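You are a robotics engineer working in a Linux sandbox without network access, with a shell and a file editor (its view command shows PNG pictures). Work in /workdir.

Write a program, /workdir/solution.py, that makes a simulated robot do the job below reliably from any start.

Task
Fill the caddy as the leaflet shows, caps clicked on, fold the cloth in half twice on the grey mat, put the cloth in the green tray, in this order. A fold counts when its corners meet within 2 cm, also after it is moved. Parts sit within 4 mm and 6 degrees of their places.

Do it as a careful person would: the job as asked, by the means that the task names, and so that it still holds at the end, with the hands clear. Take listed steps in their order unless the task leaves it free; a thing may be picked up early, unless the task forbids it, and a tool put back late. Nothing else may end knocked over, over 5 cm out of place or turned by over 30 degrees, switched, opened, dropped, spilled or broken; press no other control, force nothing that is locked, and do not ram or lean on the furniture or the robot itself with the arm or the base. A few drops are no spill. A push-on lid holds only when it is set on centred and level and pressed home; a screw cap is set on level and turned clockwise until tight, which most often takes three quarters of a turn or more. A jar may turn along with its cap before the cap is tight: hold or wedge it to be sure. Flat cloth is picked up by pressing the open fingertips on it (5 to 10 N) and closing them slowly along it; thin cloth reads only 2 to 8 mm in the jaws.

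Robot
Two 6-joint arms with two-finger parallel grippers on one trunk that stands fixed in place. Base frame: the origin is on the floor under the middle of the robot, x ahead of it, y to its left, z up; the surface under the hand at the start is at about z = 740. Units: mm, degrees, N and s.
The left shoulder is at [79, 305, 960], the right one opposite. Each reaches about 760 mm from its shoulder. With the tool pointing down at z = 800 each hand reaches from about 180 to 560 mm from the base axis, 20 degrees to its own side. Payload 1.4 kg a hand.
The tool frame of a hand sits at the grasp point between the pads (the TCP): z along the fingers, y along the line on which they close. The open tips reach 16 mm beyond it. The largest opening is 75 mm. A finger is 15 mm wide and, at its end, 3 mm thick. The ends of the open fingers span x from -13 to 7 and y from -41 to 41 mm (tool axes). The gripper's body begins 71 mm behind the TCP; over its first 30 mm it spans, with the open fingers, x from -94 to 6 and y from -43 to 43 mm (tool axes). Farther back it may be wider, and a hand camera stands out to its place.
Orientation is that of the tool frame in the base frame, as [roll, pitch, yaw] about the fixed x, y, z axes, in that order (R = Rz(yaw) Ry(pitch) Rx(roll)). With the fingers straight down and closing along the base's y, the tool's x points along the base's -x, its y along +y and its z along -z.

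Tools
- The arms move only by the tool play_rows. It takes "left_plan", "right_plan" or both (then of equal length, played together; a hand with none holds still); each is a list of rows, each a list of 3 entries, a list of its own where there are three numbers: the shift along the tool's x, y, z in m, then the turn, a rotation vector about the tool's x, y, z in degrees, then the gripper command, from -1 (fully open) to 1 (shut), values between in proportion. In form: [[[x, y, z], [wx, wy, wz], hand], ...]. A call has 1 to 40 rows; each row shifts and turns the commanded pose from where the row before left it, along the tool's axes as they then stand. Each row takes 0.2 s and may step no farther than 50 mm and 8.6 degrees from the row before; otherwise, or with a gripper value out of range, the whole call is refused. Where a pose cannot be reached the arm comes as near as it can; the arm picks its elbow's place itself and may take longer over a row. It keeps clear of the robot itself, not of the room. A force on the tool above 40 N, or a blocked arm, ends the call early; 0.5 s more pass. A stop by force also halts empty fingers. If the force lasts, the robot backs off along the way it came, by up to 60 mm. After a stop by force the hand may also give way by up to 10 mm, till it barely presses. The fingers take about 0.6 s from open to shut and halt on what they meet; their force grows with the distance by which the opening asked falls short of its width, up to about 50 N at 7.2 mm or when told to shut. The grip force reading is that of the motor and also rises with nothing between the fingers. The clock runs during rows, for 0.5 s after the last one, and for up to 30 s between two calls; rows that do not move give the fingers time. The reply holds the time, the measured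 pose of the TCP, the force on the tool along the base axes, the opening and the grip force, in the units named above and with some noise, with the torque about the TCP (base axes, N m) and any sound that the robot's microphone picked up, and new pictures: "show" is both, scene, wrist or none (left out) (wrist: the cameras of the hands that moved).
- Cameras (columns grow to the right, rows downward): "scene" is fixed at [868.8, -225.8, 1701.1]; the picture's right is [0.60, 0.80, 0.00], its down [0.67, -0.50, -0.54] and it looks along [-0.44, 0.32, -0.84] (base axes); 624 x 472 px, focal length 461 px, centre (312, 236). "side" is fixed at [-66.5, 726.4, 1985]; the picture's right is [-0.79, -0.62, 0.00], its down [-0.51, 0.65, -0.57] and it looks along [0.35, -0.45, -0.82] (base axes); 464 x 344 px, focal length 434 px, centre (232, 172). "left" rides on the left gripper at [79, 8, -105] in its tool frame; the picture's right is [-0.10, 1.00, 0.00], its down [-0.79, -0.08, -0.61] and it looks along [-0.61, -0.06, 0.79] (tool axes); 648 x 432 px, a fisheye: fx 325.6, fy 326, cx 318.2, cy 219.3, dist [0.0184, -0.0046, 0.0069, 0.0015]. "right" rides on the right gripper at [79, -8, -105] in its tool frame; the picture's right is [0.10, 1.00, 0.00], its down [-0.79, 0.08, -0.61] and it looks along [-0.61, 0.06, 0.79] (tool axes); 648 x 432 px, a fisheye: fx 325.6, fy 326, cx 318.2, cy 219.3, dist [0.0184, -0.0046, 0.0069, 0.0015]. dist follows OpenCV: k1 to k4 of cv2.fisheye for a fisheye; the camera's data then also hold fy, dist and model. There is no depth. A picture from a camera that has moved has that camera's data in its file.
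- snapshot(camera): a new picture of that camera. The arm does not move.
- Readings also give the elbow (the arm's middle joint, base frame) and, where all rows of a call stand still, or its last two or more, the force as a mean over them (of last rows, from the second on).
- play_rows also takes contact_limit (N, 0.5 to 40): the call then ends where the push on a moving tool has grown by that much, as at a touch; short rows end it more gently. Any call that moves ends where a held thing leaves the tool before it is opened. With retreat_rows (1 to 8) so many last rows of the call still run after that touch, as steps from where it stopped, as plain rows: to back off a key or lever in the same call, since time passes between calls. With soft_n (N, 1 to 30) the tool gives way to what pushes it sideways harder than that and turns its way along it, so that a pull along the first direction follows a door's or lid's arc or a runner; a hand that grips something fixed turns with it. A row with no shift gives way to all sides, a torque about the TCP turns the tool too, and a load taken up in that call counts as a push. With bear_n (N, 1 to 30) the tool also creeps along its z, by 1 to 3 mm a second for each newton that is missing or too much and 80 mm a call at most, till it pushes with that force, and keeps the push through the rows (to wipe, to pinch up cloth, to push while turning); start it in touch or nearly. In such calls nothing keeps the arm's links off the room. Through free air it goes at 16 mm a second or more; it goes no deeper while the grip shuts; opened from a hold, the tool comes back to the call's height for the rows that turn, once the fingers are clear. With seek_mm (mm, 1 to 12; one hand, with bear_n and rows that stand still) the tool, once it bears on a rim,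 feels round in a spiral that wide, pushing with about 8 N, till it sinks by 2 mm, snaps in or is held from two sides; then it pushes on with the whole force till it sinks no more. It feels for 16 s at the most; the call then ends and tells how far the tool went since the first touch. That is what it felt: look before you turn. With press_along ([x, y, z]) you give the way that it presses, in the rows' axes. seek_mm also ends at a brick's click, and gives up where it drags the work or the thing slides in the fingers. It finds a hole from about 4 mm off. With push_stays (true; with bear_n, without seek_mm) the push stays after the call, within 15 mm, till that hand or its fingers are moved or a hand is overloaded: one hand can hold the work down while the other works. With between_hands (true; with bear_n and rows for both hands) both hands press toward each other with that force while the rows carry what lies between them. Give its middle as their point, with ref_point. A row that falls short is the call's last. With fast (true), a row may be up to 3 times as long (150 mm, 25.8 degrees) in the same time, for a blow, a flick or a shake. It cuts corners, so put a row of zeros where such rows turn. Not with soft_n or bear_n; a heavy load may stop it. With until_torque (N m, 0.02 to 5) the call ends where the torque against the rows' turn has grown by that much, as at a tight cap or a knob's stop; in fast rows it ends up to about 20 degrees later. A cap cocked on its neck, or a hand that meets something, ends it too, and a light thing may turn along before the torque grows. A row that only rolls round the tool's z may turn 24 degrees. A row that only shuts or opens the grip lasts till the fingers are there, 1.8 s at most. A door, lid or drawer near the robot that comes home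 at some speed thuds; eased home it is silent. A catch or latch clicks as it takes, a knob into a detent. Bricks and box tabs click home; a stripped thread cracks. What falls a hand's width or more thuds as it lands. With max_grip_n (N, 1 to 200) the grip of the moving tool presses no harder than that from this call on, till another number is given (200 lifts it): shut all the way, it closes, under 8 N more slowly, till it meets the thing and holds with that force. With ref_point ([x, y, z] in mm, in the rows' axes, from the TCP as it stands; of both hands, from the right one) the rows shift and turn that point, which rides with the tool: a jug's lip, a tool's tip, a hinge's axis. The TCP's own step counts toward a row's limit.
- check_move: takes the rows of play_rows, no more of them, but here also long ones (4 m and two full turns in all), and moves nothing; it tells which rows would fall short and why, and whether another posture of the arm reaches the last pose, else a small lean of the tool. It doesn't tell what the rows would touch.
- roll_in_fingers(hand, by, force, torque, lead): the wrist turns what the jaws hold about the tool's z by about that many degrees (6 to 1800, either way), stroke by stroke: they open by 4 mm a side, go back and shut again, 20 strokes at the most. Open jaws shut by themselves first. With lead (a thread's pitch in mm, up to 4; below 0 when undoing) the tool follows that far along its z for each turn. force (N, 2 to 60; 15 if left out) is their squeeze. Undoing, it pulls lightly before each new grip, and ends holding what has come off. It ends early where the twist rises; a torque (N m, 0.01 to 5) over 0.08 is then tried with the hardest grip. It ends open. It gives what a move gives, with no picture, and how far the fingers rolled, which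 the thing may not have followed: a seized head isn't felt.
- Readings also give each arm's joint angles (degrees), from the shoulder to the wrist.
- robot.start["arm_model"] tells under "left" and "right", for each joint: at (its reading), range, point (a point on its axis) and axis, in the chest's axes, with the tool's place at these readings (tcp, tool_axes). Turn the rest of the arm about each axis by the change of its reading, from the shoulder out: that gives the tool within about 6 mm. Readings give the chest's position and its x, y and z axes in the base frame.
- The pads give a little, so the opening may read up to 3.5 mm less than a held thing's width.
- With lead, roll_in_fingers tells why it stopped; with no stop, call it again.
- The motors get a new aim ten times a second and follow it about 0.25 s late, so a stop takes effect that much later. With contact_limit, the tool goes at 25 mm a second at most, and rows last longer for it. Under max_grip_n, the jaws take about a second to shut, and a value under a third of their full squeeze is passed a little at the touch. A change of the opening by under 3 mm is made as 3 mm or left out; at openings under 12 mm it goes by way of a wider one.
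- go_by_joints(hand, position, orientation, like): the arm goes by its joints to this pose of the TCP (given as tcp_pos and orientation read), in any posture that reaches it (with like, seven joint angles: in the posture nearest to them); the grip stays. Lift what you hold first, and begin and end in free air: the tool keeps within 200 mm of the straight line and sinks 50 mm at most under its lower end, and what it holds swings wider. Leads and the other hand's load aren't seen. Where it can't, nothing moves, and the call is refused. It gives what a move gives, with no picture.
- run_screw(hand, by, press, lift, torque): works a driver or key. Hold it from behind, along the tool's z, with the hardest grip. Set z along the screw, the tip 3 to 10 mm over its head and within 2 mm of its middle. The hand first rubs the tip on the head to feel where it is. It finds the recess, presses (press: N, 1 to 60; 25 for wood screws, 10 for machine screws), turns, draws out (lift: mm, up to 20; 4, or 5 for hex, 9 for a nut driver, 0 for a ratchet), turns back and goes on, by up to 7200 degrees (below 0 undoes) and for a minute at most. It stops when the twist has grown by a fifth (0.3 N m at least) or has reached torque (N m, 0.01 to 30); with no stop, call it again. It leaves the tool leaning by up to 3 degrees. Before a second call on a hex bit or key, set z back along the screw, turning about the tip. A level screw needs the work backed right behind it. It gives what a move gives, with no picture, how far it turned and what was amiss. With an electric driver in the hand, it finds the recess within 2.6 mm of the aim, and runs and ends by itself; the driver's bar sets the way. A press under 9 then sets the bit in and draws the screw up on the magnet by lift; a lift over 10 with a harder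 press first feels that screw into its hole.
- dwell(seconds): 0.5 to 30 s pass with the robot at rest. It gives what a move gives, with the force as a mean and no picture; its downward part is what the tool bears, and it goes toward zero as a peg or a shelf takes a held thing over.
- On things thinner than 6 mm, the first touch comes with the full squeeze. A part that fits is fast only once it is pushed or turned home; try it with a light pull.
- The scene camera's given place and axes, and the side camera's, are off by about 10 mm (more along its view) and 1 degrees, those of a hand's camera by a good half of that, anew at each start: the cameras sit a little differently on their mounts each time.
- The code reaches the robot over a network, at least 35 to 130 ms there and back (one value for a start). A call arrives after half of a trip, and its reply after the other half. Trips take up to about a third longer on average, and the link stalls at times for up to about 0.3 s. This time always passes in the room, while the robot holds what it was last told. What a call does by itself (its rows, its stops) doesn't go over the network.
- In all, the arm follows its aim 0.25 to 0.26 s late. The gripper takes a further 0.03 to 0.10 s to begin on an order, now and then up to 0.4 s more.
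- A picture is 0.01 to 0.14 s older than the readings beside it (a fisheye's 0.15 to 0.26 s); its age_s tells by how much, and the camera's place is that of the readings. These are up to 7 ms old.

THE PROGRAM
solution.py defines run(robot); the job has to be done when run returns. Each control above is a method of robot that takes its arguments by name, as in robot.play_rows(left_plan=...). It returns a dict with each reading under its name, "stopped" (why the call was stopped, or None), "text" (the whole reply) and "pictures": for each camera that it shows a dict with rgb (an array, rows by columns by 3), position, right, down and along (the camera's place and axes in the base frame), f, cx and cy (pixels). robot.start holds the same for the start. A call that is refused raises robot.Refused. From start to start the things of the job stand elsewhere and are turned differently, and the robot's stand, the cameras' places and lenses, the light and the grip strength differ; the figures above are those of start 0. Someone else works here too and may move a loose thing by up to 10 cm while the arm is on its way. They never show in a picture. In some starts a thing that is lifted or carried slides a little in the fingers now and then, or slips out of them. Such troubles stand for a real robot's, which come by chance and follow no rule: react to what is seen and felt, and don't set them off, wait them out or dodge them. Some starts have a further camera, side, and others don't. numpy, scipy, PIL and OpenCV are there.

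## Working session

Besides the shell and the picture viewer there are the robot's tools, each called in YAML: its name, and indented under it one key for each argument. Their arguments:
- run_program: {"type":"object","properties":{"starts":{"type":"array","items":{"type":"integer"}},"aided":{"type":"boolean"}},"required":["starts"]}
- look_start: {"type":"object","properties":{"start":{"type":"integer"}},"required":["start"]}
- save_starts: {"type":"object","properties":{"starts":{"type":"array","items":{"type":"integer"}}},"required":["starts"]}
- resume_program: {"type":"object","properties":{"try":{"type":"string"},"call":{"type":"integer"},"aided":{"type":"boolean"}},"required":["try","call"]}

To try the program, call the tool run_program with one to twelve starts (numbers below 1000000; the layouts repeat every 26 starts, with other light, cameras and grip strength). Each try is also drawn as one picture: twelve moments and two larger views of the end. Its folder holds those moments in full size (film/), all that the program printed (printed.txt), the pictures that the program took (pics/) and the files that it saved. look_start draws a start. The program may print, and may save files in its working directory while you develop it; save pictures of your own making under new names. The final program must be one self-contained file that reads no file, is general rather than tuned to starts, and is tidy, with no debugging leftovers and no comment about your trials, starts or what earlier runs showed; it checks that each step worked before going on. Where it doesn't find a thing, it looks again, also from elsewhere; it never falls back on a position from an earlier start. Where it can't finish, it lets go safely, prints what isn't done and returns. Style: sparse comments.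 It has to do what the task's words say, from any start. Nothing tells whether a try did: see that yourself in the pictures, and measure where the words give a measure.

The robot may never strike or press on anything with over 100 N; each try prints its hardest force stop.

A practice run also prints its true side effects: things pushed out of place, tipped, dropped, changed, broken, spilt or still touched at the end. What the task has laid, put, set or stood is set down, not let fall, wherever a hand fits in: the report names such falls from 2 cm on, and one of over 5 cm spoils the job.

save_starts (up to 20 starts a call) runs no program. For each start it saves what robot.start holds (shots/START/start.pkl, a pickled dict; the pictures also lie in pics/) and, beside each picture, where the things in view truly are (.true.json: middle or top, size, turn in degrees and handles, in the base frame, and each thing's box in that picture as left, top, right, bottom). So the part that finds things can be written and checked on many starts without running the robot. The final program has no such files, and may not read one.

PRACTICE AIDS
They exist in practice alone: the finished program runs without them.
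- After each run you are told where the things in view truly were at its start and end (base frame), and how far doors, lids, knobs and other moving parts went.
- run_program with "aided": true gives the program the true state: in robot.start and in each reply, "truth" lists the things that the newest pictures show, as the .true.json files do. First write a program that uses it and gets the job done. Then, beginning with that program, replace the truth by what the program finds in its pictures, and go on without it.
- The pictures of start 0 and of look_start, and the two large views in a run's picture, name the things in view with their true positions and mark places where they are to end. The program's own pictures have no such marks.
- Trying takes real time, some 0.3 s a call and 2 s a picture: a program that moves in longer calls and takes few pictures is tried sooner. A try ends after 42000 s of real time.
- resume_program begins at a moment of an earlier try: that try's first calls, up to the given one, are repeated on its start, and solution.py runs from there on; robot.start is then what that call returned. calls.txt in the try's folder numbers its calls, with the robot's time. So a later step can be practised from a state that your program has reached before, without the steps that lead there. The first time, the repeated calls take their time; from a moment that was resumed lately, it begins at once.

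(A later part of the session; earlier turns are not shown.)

```bash
cd /workdir && ls && wc -l src/*.py
```

```text
at.sh
build.py
cal5.py
camlib.py
cm.sh
cs.sh
ctl.py
ctl2.py
ctl3.py
cv.sh
cx.py
cy.sh
cz.sh
dev
ed.py
exp1.py
exp2.py
exp3.py
fit1.py
fit2.py
layouts.py
lib.py
mock.py
mont.py
off.py
ortho.py
pics
reach.sh
rs.sh
runs
sfm.py
shots
show.py
sm.sh
solution.py
src
start0
t1.py
t10.py
t11.py
t12.py
t13.py
t14.py
t15.py
t16.py
t17.py
t2.py
t20.py
t21.py
t22.py
t23.py
t24.py
t25.py
t26.py
t27.py
t28.py
t3.py
t30.py
t31.py
t32.py
t33.py
t34.py
t4.py
t40.py
t41.py
t5.py
t6.py
t7.py
t8.py
t9.py
tmp
tp.py
tp2.py
tp3.py
tp4.py
tp5.py
tp6.py
tr.py
tt.py
tw.sh
tz.py
var.sh
zo.sh
   116 src/a_kin.py
   109 src/b_shapes.py
   130 src/c_arm.py
   178 src/d_view.py
   155 src/e_calib.py
   239 src/f_things.py
   142 src/g_motion.py
   105 src/h_survey.py
   192 src/i_plan.py
   291 src/j_hands.py
   150 src/k_caddy.py
   162 src/l_pinch.py
   272 src/m_cloth.py
    39 src/n_run.py
  2280 total
```

```bash
cd /workdir && cat src/m_cloth.py
```

```text
SIDE = 308.
HAND = {'left': 1, 'right': -1}
PEEL = [(-178, 80, 50, 40), (-130, 98, 52, 5), (-66, 68, 46, -35), (-20, 20, 26, -45)]
DRAPE = [(240, 250), (220, 195), (165, 140), (105, 92), (45, 45), (0, 7)]


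class Folder(Pincher):
    """Folds the cloth and puts it into the tray."""

    def near_corners(self):
        """The left and the right corner of the edge that faces the robot."""
        views, (x, y, _) = [], self.mat.p
        for arm in self.arms * 3:
            views += self.tour(arm, self.on_mat(-80, 60 * HAND[arm.side]), 4)
            with suppress(Stuck):
                outline, cut = cloth_outline(views, Map(x - 260, x + 300, y - 320, y + 320, 2), MAT + 2)
                corners = corners_of(outline)
                left, right = map(level, np.roll(corners, -np.argmax(corners @ [-1, 1]), 0)[:2])
                if not cut.any() and abs(norm(left - right) - SIDE) < 25:
                    self.park(arm)
                    return {self.left: left, self.right: right}
        raise Stuck('the cloth was not found lying open')

    def holding(self, arm, spot, way, pitch=0., also=()):
        """The pose that brings the held cloth to a spot."""
        return self.posture(arm, spot, way, arm.facing, range(-60, 61, 3), pitch, 10, also, range(-40, 41, 10), apart=False)

    def pick(self, arm, corner, edges, depth, layers, facings):
        """Looks at a corner, whose edges face two ways, and scoops it up; returns its place and whether it is held."""
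        def place():
            options = []
            for twist, facing in product(range(-40, 41, 8), facings):
                with suppress(Stuck):
                    way = rot(2, twist) @ -unit(sum(edges))
                    tool = self.astride(arm, corner, way, facing, depth, layers)
                    options.append((slant(tool) ** 2 + .7 * (layers * twist) ** 2 + 500 * (facing != facings[0]), facing, tool, way))
            if not options:
                raise Stuck('the cloth is out of reach')
            _, arm.facing, tool, way = min(options, key=lambda option: option[0])
            return tool, way

        for aside in (0, 30, 0, -30, 0):
            tool = place()[0]
            with suppress(Stuck):
                self.hover(arm, tool.shifted(abs(aside) * UP - aside * level(tool.R[:, 0], 0)), depth + 6)
            view = self.look(arm)
            seen = cloth_corner([view], corner, *edges, self.ground(corner) + 2 * layers - 1, 60)
            self.tell('end ' + arm.side, seen, view)  # dev
            if seen is not None:
                miss = seen - corner
                corner = seen if layers == 1 else corner + miss * min(.4, 4 / max(norm(miss), 1))
                if not aside and (layers > 1 or norm(miss) < 15):
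                    break
        facings = [arm.facing]
        tool, way = place()
        return corner, way, self.scoop(arm, tool, way, layers)

    def unroll(self, hinges, depth, layers, iron=3):
        """Sets the held pleats down, each at a spot and facing a way; the front finger lets go, and the rear one combs and presses them flat."""
        low, wide, comb = 5 + 2 * layers, min(depth + 8, 44 if layers < 4 else 30), depth - K('comb', 12)
        tools = {arm: self.holding(arm, spot + low * UP, way, also=[(comb + wide / 2) * way]) for arm, (spot, way) in hinges.items()}

        def poses(*vias):
            return {arm: [tools[arm].shifted(on * way + up * UP + np.copysign(wide / 2, tools[arm].R[:, 1] @ way) * tools[arm].R[:, 1]) for on, up in vias]
                    for arm, (_, way) in hinges.items()}

        self.carry({arm: [tool] for arm, tool in tools.items()}, free=False)
        for arm, tool in tools.items():
            self.settle(arm, (tool * Pose(TIP)).p, TIP, 1.5, 2)
        self.tell('laid%.0f' % slant(tool))  # dev
        self.carry(poses((0, 0)), 6, wide)
        self.carry(poses((comb, 1)), 6)
        self.tell('combed', None, self.look(arm))  # dev
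        if iron:
            self.carry(poses((comb, 1 - low)), 4, free=False)
            self.play({arm: np.linspace(arm.order, self.bearing_on(arm, -iron * UP, TIP), 4)[1:] for arm in hinges})
        self.carry(poses((comb, 12), (comb, 38)), 12, free=False)

    def take_corners(self, corners):
        """Each hand takes a near corner and they pull the edge between them taut."""
        axes = rot(2, bearing(corners[self.left] - corners[self.right]) - 90)
        (ahead, left, _), insets = axes.T, {}
        for more in (0, 4, 12, 12, 24):
            for arm in [arm for arm in self.arms if arm not in insets]:
                hand = HAND[arm.side]
                corners[arm], _, held = self.pick(arm, corners[arm], (-ahead, hand * left), K('h', 30) - 2 * hand + more, 1, (-hand, hand))
                if held:
                    insets[arm] = level(arm.grasp - corners[arm], 0) @ axes
                else:
                    self.rise(arm)
            if len(insets) == 2:
                down = {arm: arm.tool() for arm in self.arms}
                with suppress(Slipped):
                    self.carry({arm: [down[arm].shifted(30 * UP + HAND[arm.side] * left * shift) for shift in (0, 12)] for arm in self.arms}, free=False)
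                log('   insets', *[v[:2].round() for v in insets.values()], 'span %.0f' % ((self.tip(self.left) - self.tip(self.right)) @ left))  # dev
                insets = {arm: inset for arm, inset in insets.items() if arm.opening > HELD}
                if len(insets) == 2:
                    self.insets, self.span = insets, norm(self.tip(self.left) - self.tip(self.right))
                    return
                self.carry({arm: [down[arm].shifted((3 if arm in insets else 30) * UP)] for arm in self.arms})
        raise Stuck('a corner of the cloth could not be picked up')

    def site(self):
        """Where the cloth's far edge is to lie, and the arm that then best reaches both its ends."""
        options = []
        for arm, x, y in product(self.arms, (20, 0, -20), (-8, 7, 22)):
            edge = self.mat * flat(x, y, 0)
            left, right = edge.carry(np.array([[0, SIDE / 2, 0], [0, -SIDE / 2, 0]]))
            tilt = lambda arm, spot, yaw, facing, *leans: slant(self.posture(arm, spot, edge.R @ heading(yaw), facing, *leans, width=60, twists=(-15, 0, 15)))
            with suppress(Stuck):
                tilts = np.array([tilt(self.left, left + 20 * heading(60), 45, -1), 1.4 * tilt(arm, left, -135, 1, [0]), tilt(arm, right, -45, 1), 2 * max(440 - edge.p[0], 0)])
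                options.append((tilts @ tilts + .3 * ((x - 10) ** 2 + (y - 7) ** 2), edge, arm))
        return min(options, key=lambda option: option[0], default=(0, self.mat, self.left))[1:]

    def far_corners(self, corners, radius):
        left = unit(corners[self.left] - corners[self.right])
        for arm in self.arms:
            view = self.look(arm)
            seen = cloth_corner([view], corners[arm], np.cross(left, UP), HAND[arm.side] * left, MAT + 1, radius)
            self.tell('far ' + arm.side, seen, view)  # dev
            corners[arm] = corners[arm] if seen is None else seen
        log('  at', *(self.mat.inv().carry(np.array(list(corners.values())))[:, :2].round()))  # dev
        return Pose(sum(corners.values()) / 2, rot(2, bearing(corners[self.left] - corners[self.right]) - 90))

    def stretched(self, edge, back, up, yaw):
        """Where each hand holds its corner, and the way it faces, so far back and up from where the held edge is to lie."""
        return {arm: ((edge * Pose([-back - self.insets[arm][0], HAND[arm.side] * self.span / 2 - K('bias', 3), up])).p,
                      edge.R @ heading(HAND[arm.side] * yaw)) for arm in self.arms}

    def spread(self, edge, *vias):
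        self.carry({arm: [self.holding(arm, *self.stretched(edge, *via)[arm]) for via in vias] for arm in self.arms}, 12, free=False)

    def fold_once(self):
        """Both hands take the near corners, draw the cloth to the near part of the mat and lay them on the far ones."""
        self.fixtures[0] = box(-2000, 2000, -2000, 2000, 0, TABLE + 22)
        goal, self.peeler = self.site()
        log('   site', (self.mat.inv() * goal).p[:2], self.peeler.side)  # dev
        self.take_corners(self.near_corners())
        goal = goal * flat(-5, 6, 0, 5)
        corners = {arm: (goal * Pose([20, HAND[arm.side] * SIDE / 2, 0])).p for arm in self.arms}
        self.spread(goal, (50, 235, 0))
        miss = (goal.inv() * self.far_corners(corners, 70)).p
        self.spread(goal * flat(-np.clip(miss[0], 10, 70), -np.clip(miss[1], -30, 30), 0), (50, 235, 0), (105, 165, 0))
        self.spread(self.far_corners(corners, 70), (135, 130, 10), (65, 62, 32))
        edge = self.far_corners(corners, 40)
        self.spread(edge, (20, 22, 45))
        self.unroll(self.stretched(edge, K('short', 4), 0, 45), max(map(norm, self.insets.values())), 1)
        for arm in self.arms:
            view = self.look(arm)
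            seen = cloth_corner([view], corners[arm], edge.R[:, 0], HAND[arm.side] * edge.R[:, 1], MAT + 3, 60)
            self.tell('opened', None, view); log('    over', seen if seen is None else (seen - corners[arm]).round()[:2])  # dev
        self.ends = corners

    def fold_again(self):
        """One hand peels the left end over: first toward the crease, which flips the end, then out to the right corners."""
        arm, corner, target = self.peeler, self.ends[self.left], self.ends[self.right]
        across = unit(target - corner)
        ahead = np.cross(UP, across)
        self.park(self.other(arm))
        for depth in K('deep', (35, 46, 48)):
            corner, way, held = self.pick(arm, corner, (ahead, -across), depth, 2, [1])
            down = arm.tool()
            self.carry({arm: [down.shifted(22 * UP + 5 * way), self.holding(arm, level(arm.grasp + 42 * way, MAT + 38), way)]}, 12)
            view = self.look(arm)
            self.tell('raised', None, view)  # dev
            if held and not self.left_behind(view, corner + 25 * way, way):
                break
            self.carry({arm: [down.shifted(22 * UP + 5 * way), down.shifted(2 * UP)]}, 8, free=False)
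            self.carry({arm: [down.shifted(4 * UP - way * depth / 2)]}, 5, depth)
            self.rise(arm)
        else:
            raise Stuck('the two left corners could not be picked up')
        inset = level(arm.grasp - corner, 0)
        hinge = target + (inset @ ahead + K('hx', -1)) * ahead - (inset @ across - K('hy', 2)) * across
        log('   inset %.0f %.0f' % (inset @ ahead, inset @ across))  # dev
        self.carry({arm: [self.holding(arm, hinge + on * across - back * ahead + up * UP, rot(2, -yaw) @ across) for on, back, up, yaw in K('peel', PEEL)]}, K('step', 12))
        self.unroll({arm: (hinge, unit(across + ahead))}, norm(inset), 2)
        self.stack = target, (ahead, across)

    def left_behind(self, view, corner, inward):
        """Tells whether a picture still shows cloth where a corner lay."""
        spots = corner + np.concatenate([depth * rot(2, np.arange(-30, 31, 10)) @ unit(inward) for depth in (12, 15, 18)])
        log('   blue %.2f' % blueness(view, spots), view.sees(spots).sum())  # dev
        return blueness(view, spots) > .5

    def tray_place(self):
        return flat(*self.tray.pose.p[:2], TABLE, (bearing(self.tray.pose.R[:, 0]) + 45) % 90 - 45)

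    def shift_tray(self, goal):
        """The right hand slides the tray by its near wall."""
        arm, wall = self.right, Pose([-99.5, 0, 14])
        for _ in range(4):
            self.park(self.left)
            place = self.tray_place()
            if norm(goal.p - place.p) < 28 and abs(bearing(goal.R[:, 0] @ place.R)) < 13:
                return
            spot, shift = (place * wall).p, (goal * wall).p - (place * wall).p
            tool = self.posture(arm, spot, place.R[:, 0], 1, also=[40 * UP, shift, shift + 40 * UP], twists=(0, 180), width=26, skip=[self.tray])
            self.grip([arm], 26, 4)
            self.travel(arm, arm.joints(tool * Pose(-35 * UP)))
            self.settle(arm, spot - 30 * tool.R[:, 2], TIP, 2)
            self.glide(arm, tool, 10)
            self.grip([arm], 0, 6, max_grip_n=12)
            end = max([goal * place.inv() * tool, tool.shifted(shift)], key=lambda end: min(slack(arm.joints(end)), 2))
            with suppress(Slipped):
                self.glide(arm, end, 8, False)
            self.tray.pose = (end * tool.inv() * self.tray.pose).shifted(level(self.tip(arm) - spot - shift, 0))
            self.grip([arm], 26, 4)
            self.glide(arm, arm.tool() * Pose(-40 * UP))
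            self.find(self.tray)
            log('   tray tilt %.0f' % slant(tool), (self.tray_place().p - goal.p)[:2].round(), '%.0f -> %.0f (%.0f)' % tuple(bearing(p.R[:, 0]) for p in (place, self.tray_place(), goal)))  # dev
        raise Stuck('the tray could not be slid along')

    def dock(self, corner):
        """A place for the tray beside the mat, within reach and with its diagonal toward the pack."""
        y = self.on_mat(0, -322)[1]
        x = min(self.tray.pose.p[0], SHOULDER['right'][0] + np.sqrt(K('dock', 490) ** 2 - (y - SHOULDER['right'][1]) ** 2))
        return flat(x, y, TABLE, np.clip(.4 * (bearing([x, y] - corner[:2]) + 45), -14, 0))

    def trailing(self, spot, way, vias):
        """Poses, so far back and up from a spot, in which the right hand holds the corners along the slope of the pack behind them."""
        return [self.holding(self.right, spot - back * way + up * UP, np.cross(UP, way), pitch=K('pitch', 27) + up * K('slope', .25)) for back, up in vias]

    def nip(self, corner, edges):
        """The right hand takes the very tips of the lower corners between its fingers, which twists them but leaves no crease."""
        arm, out = self.right, unit(sum(edges))
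        arm.facing = -1
        grip = lambda spot: self.posture(arm, spot, np.cross(UP, out), -1, [0], K('pitch', 27), 50, [40 * UP], (0, -8, 8, -16, 16))
        for more in (0, 3, 6):
            self.hover(arm, grip(corner), 50)
            view = self.look(arm)
            outmost = cloth_corner([view], corner, *edges, MAT + 3)
            self.tell('stack', [corner] + [outmost] * (outmost is not None), view)  # dev
            if self.straddle(arm, grip(corner - (K('d', 6) + more) * out)):
                self.tell('gripped')  # dev
                self.carry({arm: self.trailing(level(self.tip(arm)), out, [(0, 20), (0, 45)])}, 8)
                self.tell('lifted', None, self.look(arm))  # dev
                return
            self.carry({arm: [arm.tool()] * 4}, 5, 45)
            self.rise(arm)
        raise Stuck('the corners of the pack could not be picked up')

    def tow(self):
        """Draws the pack low over the rim into the tray, so that the upper layers ride along, and lets go."""
        arm, start, tray = self.right, level(self.tip(self.right), TABLE + 4), self.tray_place()
        way = tray.R @ heading(-45)
        skew = bearing(tray.p + 112 * way - start) - bearing(way)
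        spot = level(tray.p + K('corner', 110) * rot(2, skew / 4) @ way, TABLE + 4)
        last, high = rot(2, -skew / 3) @ way, K('high', 75)
        first = spot - 105 * last - start
        log('   drape skew %.0f' % skew, 'tilt %.0f' % slant(self.trailing(spot, way, [(0, 7)])[0]))  # dev
        self.carry({arm: self.trailing(start, unit(first), [(-25, high), (20 - norm(first), high)])
                    + self.trailing(spot, last, [(85, high - 15), (30, 35)]) + self.trailing(spot, way, [(0, K('drop', 7))])}, 12)
        self.turned = rot(2, bearing(way) + skew / 4 + 45)  # dev
        self.tell('down')  # dev
        self.release(arm, 28)
        spot = level(self.tip(arm), TABLE + 4)
        self.carry({arm: self.trailing(spot, way, [(0, 22), (0, 57)])})
        self.tell('freed', None, self.look(arm))  # dev
        for back in K('pats', (20,)):
            self.pat(arm, spot - back * way + 3 * UP)
            self.tell('patted', None, self.look(arm))  # dev

    def stow(self):
        """The right hand draws the tray within reach, tows the pack into it and slides it back."""
        corner, edges = self.stack
        self.find(self.tray)
        home = self.tray_place()
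        self.shift_tray(self.dock(corner))
        self.nip(corner, edges)
        self.tow()
        self.shift_tray(home)
```

```bash
cd /workdir && cat src/l_pinch.py src/n_run.py; cat var.sh; cat build.py
```

```text
TIP = np.array([.75, 0, 16])
LEANS = range(-30, 61, 3)
HELD = .7
THICK = {1: 1.5, 2: 2.2, 4: 3.3}
PRESS = {1: (2, 8), 2: (1.5, 3.5), 4: (3.5, 10)}


def fingertip(R):
    """The lowest point of the shut fingers, in the tool's axes."""
    return TIP + np.multiply.outer(np.clip(R[..., 2, 0] / .1, -1, 1), [-6.25, 0, 0])


def slant(tool):
    return float(np.degrees(np.arccos(-tool.R[2, 2])))


def level(spot, z=MAT):
    return np.r_[spot[:2], z]


def cloth_corner(views, rough, one, other, z, radius=40.):
    """Where the cloth's edges that face the two directions meet near a spot; None if that is out of sight."""
    grid = Map(rough[0] - 2 * radius, rough[0] + 2 * radius, rough[1] - 2 * radius, rough[1] + 2 * radius, 1.)
    layers = tint(grid.layers(views, z), 'cloth')
    blue = cv2.morphologyEx(np.uint8(cv2.GaussianBlur(np.float32(consensus(layers)), (0, 0), .8) > .5), cv2.MORPH_OPEN, np.ones((3, 3), np.uint8))
    _, labels, stats, _ = cv2.connectedComponentsWithStats(blue)
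    if stats[1:, 4].max(initial=0) < 500:
        return None
    points = grid.spots(z)[labels == 1 + stats[1:, 4].argmax()]
    tip = points[(points @ (one + other)).argmax()]
    near = points[norm(points - tip) < 20] - tip
    corner = tip + one * np.percentile(near @ one, 99.5) + other * np.percentile(near @ other, 99.5)
    unseen = np.isnan(layers).all(0)[norm(grid.xy - corner[:2]) < 5]
    return None if unseen.any() or norm((corner - rough)[:2]) > radius else level(corner)


def blueness(view, spots):
    """The share of the spots in sight that have the cloth's colour."""
    seen = view.sees(spots)
    return float(np.sum(tint(sample(view.colour, view.pixels(spots)), 'cloth') * seen) / max(seen.sum(), 1))


class Pincher(Filler):
    """Picks up, carries and smooths cloth."""

    def tip(self, arm):
        return (arm.tool() * Pose(TIP)).p

    def ground(self, spot):
        return MAT if np.abs(self.mat.inv().carry(spot[None])[0, :2]).max() < MAT_HALF + 4 else TABLE

    def posture(self, arm, spot, way, facing, leans=LEANS, pitch=0., width=40., also=(), twists=(0,), apart=True, skip=()):
        """A pose that brings the fingertips to a spot, closing along the way, tilted and twisted as little as reach and room allow.

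        The same axes must also serve at the given shifts from the spot."""
        leaned, pitched, twisted = np.array(list(product(leans, range(-39, 64, 3), twists)), float).T
        R = turn(np.outer(twisted, UP)) @ turn(np.outer(-leaned, np.cross(UP, way))) @ aim(bearing(way) + 90 * facing, pitched)
        tools = Pose(spot - R @ TIP + 6.25 * np.abs(R[:, 2, :1]) * UP, R)
        cost = leaned ** 2 + .4 * (pitched - pitch) ** 2 + .5 * twisted ** 2 + (twisted / 6.5) ** 4
        joints = [arm.joints(tools.shifted(shift)) for shift in [0 * UP, *also]]
        good = np.nonzero(np.all([slack(q) >= 4 for q in joints], 0))[0]
        good = good[np.argsort(cost[good])][:800]
        for q in joints * bool(len(good)):
            balls = arm.balls(q[good], width)
            height = np.where(balls[..., 3] > 0, balls[..., 2] - balls[..., 3] - MAT - 15, np.inf).min(-1)
            room = np.minimum(gap(self.obstacles(arm, skip)[1:], balls, 15), height + 5)
            if apart:
                room = np.minimum(room, gap(self.other(arm).solids(), balls, 55) - 40)
            cost[good] += np.where(room > 4, 3 * (15 - room) ** 2, np.inf)
        if np.isinf(cost[good].min(initial=np.inf)):
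            raise Stuck('the cloth is out of reach')
        return tools[good[cost[good].argmin()]]

    def carry(self, vias, step=15., width=None, free=True):
        """Takes each arm straight from pose to pose, all in step, while the fingers may open to a width."""
        paths, last = {arm: [] for arm in vias}, {arm: arm.tool() for arm in vias}
        for goals in zip(*vias.values()):
            n = int(max(max(norm(goal.p - last[arm].p) / step, norm(turn_of(last[arm].R.T @ goal.R)) / 5) for arm, goal in zip(vias, goals))) + 1
            for arm, goal in zip(vias, goals):
                path = arm.joints(last[arm].toward(goal, np.arange(n + 1) / n))
                paths[arm] += list((path if slack(path).min() > -3 else np.linspace(path[0], path[-1], n + 1))[1:])
                last[arm] = goal
        if width is None:
            self.follow({arm: np.array(path) for arm, path in paths.items()}, free)
        else:
            self.play({arm: arm.orders(path) for arm, path in paths.items()}, [arm.grip] + [jaw(opening) for opening in np.linspace(13, width, len(paths[arm]) - 1)])

    def touch(self, arm, tool, force, point=None):
        """Lowers the fingertips to a pose and presses with them."""
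        point = fingertip(tool.R) if point is None else point
        self.glide(arm, tool.shifted(12 * UP))
        self.settle(arm, tool.p + tool.R @ point + 10 * UP, point, 1.2)
        self.nudge(arm, -11 * UP, point, free=False)
        self.play({arm: np.linspace(arm.order, self.bearing_on(arm, force, point), 4)[1:]})

    def sideways(self, arm, shift):
        """The change of the motor orders that shifts the fingertips a little."""
        return np.r_[np.linalg.solve(arm.levers(fingertip(arm.tool().R))[:, :3], shift), 0, 0, 0]

    def astride(self, arm, edge, way, facing, depth, layers, out=6.):
        """The pose with one fingertip so far outside an edge, and the other so deep on the cloth."""
        outer, inner = self.ground(edge - out * way), self.ground(edge + depth * way) + THICK[layers]
        spot = level(edge + way * (depth - out) / 2, (outer + inner) / 2)
        return self.posture(arm, spot, way, facing, [np.degrees((inner - outer) / (depth + out))], width=depth + out, also=[40 * UP, way * (depth + out) / 2])

    def rise(self, arm, height=35.):
        goal = self.tip(arm) + height * UP
        for _ in range(3):
            with suppress(Slipped):
                return self.nudge(arm, goal - self.tip(arm), TIP, 3)

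    def release(self, arm, width):
        for _ in range(3):
            with suppress(Slipped):
                return self.grip([arm], width, 4)

    def hover(self, arm, tool, width):
        self.grip([arm], width, 4, max_grip_n=200)
        self.travel(arm, arm.joints(tool.shifted(40 * UP)))

    def pat(self, arm, spot, force=3.5):
        tool = self.posture(arm, spot, np.cross(unit(level(spot - SHOULDER[arm.side], 0)), UP), 1, range(-30, 31, 6), width=0,
                            also=[40 * UP], twists=range(-90, 91, 30))
        self.hover(arm, tool, 0)
        self.touch(arm, tool, -force * UP)
        self.relax(arm)
        self.rise(arm)

    def scoop(self, arm, tool, way, layers):
        """The inner finger holds the cloth down while the outer one sweeps the edge up against it; tells whether that caught it.

        The hand's lean keeps the outer finger on the ground, also up the mat's edge."""
        self.touch(arm, tool, PRESS[layers] @ np.array([way, -UP]))
        self.fingers(arm, way)  # dev
        widths, tool = np.r_[np.linspace(arm.opening, 13, int(arm.opening / 5)), 0, 0, 0], arm.tool()
        pin = self.tip(arm) + way * arm.opening / 2
        drops = [self.ground(pin) + THICK[layers] - self.ground(pin - (width - 6 * (width < widths[0])) * way) for width in widths]
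        leans = np.degrees(drops / np.maximum(widths, 16) - drops[0] / widths[0]).clip(max=90 * (layers > 1))
        tools = Pose(pin - np.outer(widths / 2, way), turn(np.outer(leans, np.cross(way, UP))) @ tool.R) * Pose(-TIP)
        changes = arm.joints(tools) - arm.joints(tool)
        if not np.isfinite(changes).all():
            changes = np.outer((widths[0] - widths) / 2, self.sideways(arm, way))
        with suppress(Slipped):
            self.play({arm: arm.order + changes[1:]}, [arm.grip] + [jaw(width) for width in widths[1:-1]])
        self.fingers(arm, way)  # dev
        arm.grasp = self.tip(arm)
        with suppress(Slipped):
            self.relax(arm)
        return arm.opening > HELD

    def straddle(self, arm, tool):
        """Both fingers slide over the ground and gather what lies between them; tells whether they hold it."""
        self.touch(arm, tool, -7 * UP)
        self.play({arm: np.linspace(arm.order, self.bearing_on(arm, -K('f4', 3.5) * UP, fingertip(tool.R)), 3)[1:]})
        self.fingers(arm, tool.R[:, 1])  # dev
        widths = np.r_[np.linspace(arm.opening, 13, int(arm.opening / 6))[1:], 0, 0]
        with suppress(Slipped):
            self.play({arm: [arm.order] * len(widths)}, [jaw(width) for width in widths])
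        self.fingers(arm, tool.R[:, 1])  # dev
        with suppress(Slipped):
            self.relax(arm)
        return HELD < arm.opening < 9
class Job(Folder):
    def survey(self):
        self.calibrate()
        self.furnish()

    def clear_off(self):
        for arm in self.arms:
            with suppress(Stuck):
                self.park(arm)
        self.park(self.left)

    def give_up(self):
        """Sets down whatever the hands hold, and takes them away."""
        self.rescue()
        arms = [arm for arm in self.arms if not arm.held and HELD < arm.opening < 9]
        with suppress(Stuck):
            if arms:
                self.carry({arm: [arm.tool().shifted((MAT + 35 - self.tip(arm)[2]) * UP)] for arm in arms})
        for arm in arms:
            with suppress(Stuck):
                self.grip([arm], 40, 4)
                self.rise(arm)
        with suppress(Stuck):
            self.clear_off()


def run(robot):
    job = Job(robot)
    steps = {'finding the things': job.survey, 'filling the caddy': job.fill, 'the first fold': job.fold_once,
             'the second fold': job.fold_again, 'putting the cloth into the tray': job.stow}
    for k, step in enumerate(steps.values()):
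        try:
            step()
            job.clear_off()
        except Stuck as trouble:
            job.give_up()
            print(f'Stopped, as {trouble}. Not done: ' + ', '.join(list(steps)[k:]))
            return
    print('Done')
#!/bin/bash
# var.sh FROM 'variants' builds...
echo "$1" > tmp/from; echo "$2" > tmp/variants; rm -rf tmp/lock; mkdir tmp/lock; shift 2; python3 build.py "$@"
import sys,glob
parts=[open(f).read().strip('\n') for f in sorted(glob.glob('/workdir/src/[a-z]_*.py'))]
def inline(text):
    import re
    while True:
        m=re.search(r"\bK\('\w+', ",text)
        if not m: return text
        depth,k=1,m.end()
        while depth: depth+={'(':1,')':-1}.get(text[k],0); k+=1
        text=text[:m.start()]+text[m.end():k-1]+text[k:]
def join(parts): return '\n\n\n'.join(parts)+'\n'
open('/workdir/lib.py','w').write(join(parts+[open('/workdir/dev/rec.py').read()]))
if len(sys.argv)>1 and sys.argv[1]=='final': open('/workdir/solution.py','w').write(inline(''.join(l for l in join(parts).splitlines(True) if not l.rstrip().endswith('# dev'))))
elif len(sys.argv)>1: open('/workdir/solution.py','w').write(join(parts+[open('/workdir/dev/'+f+'.py').read() for f in ['rec']+sys.argv[1:]]))
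```

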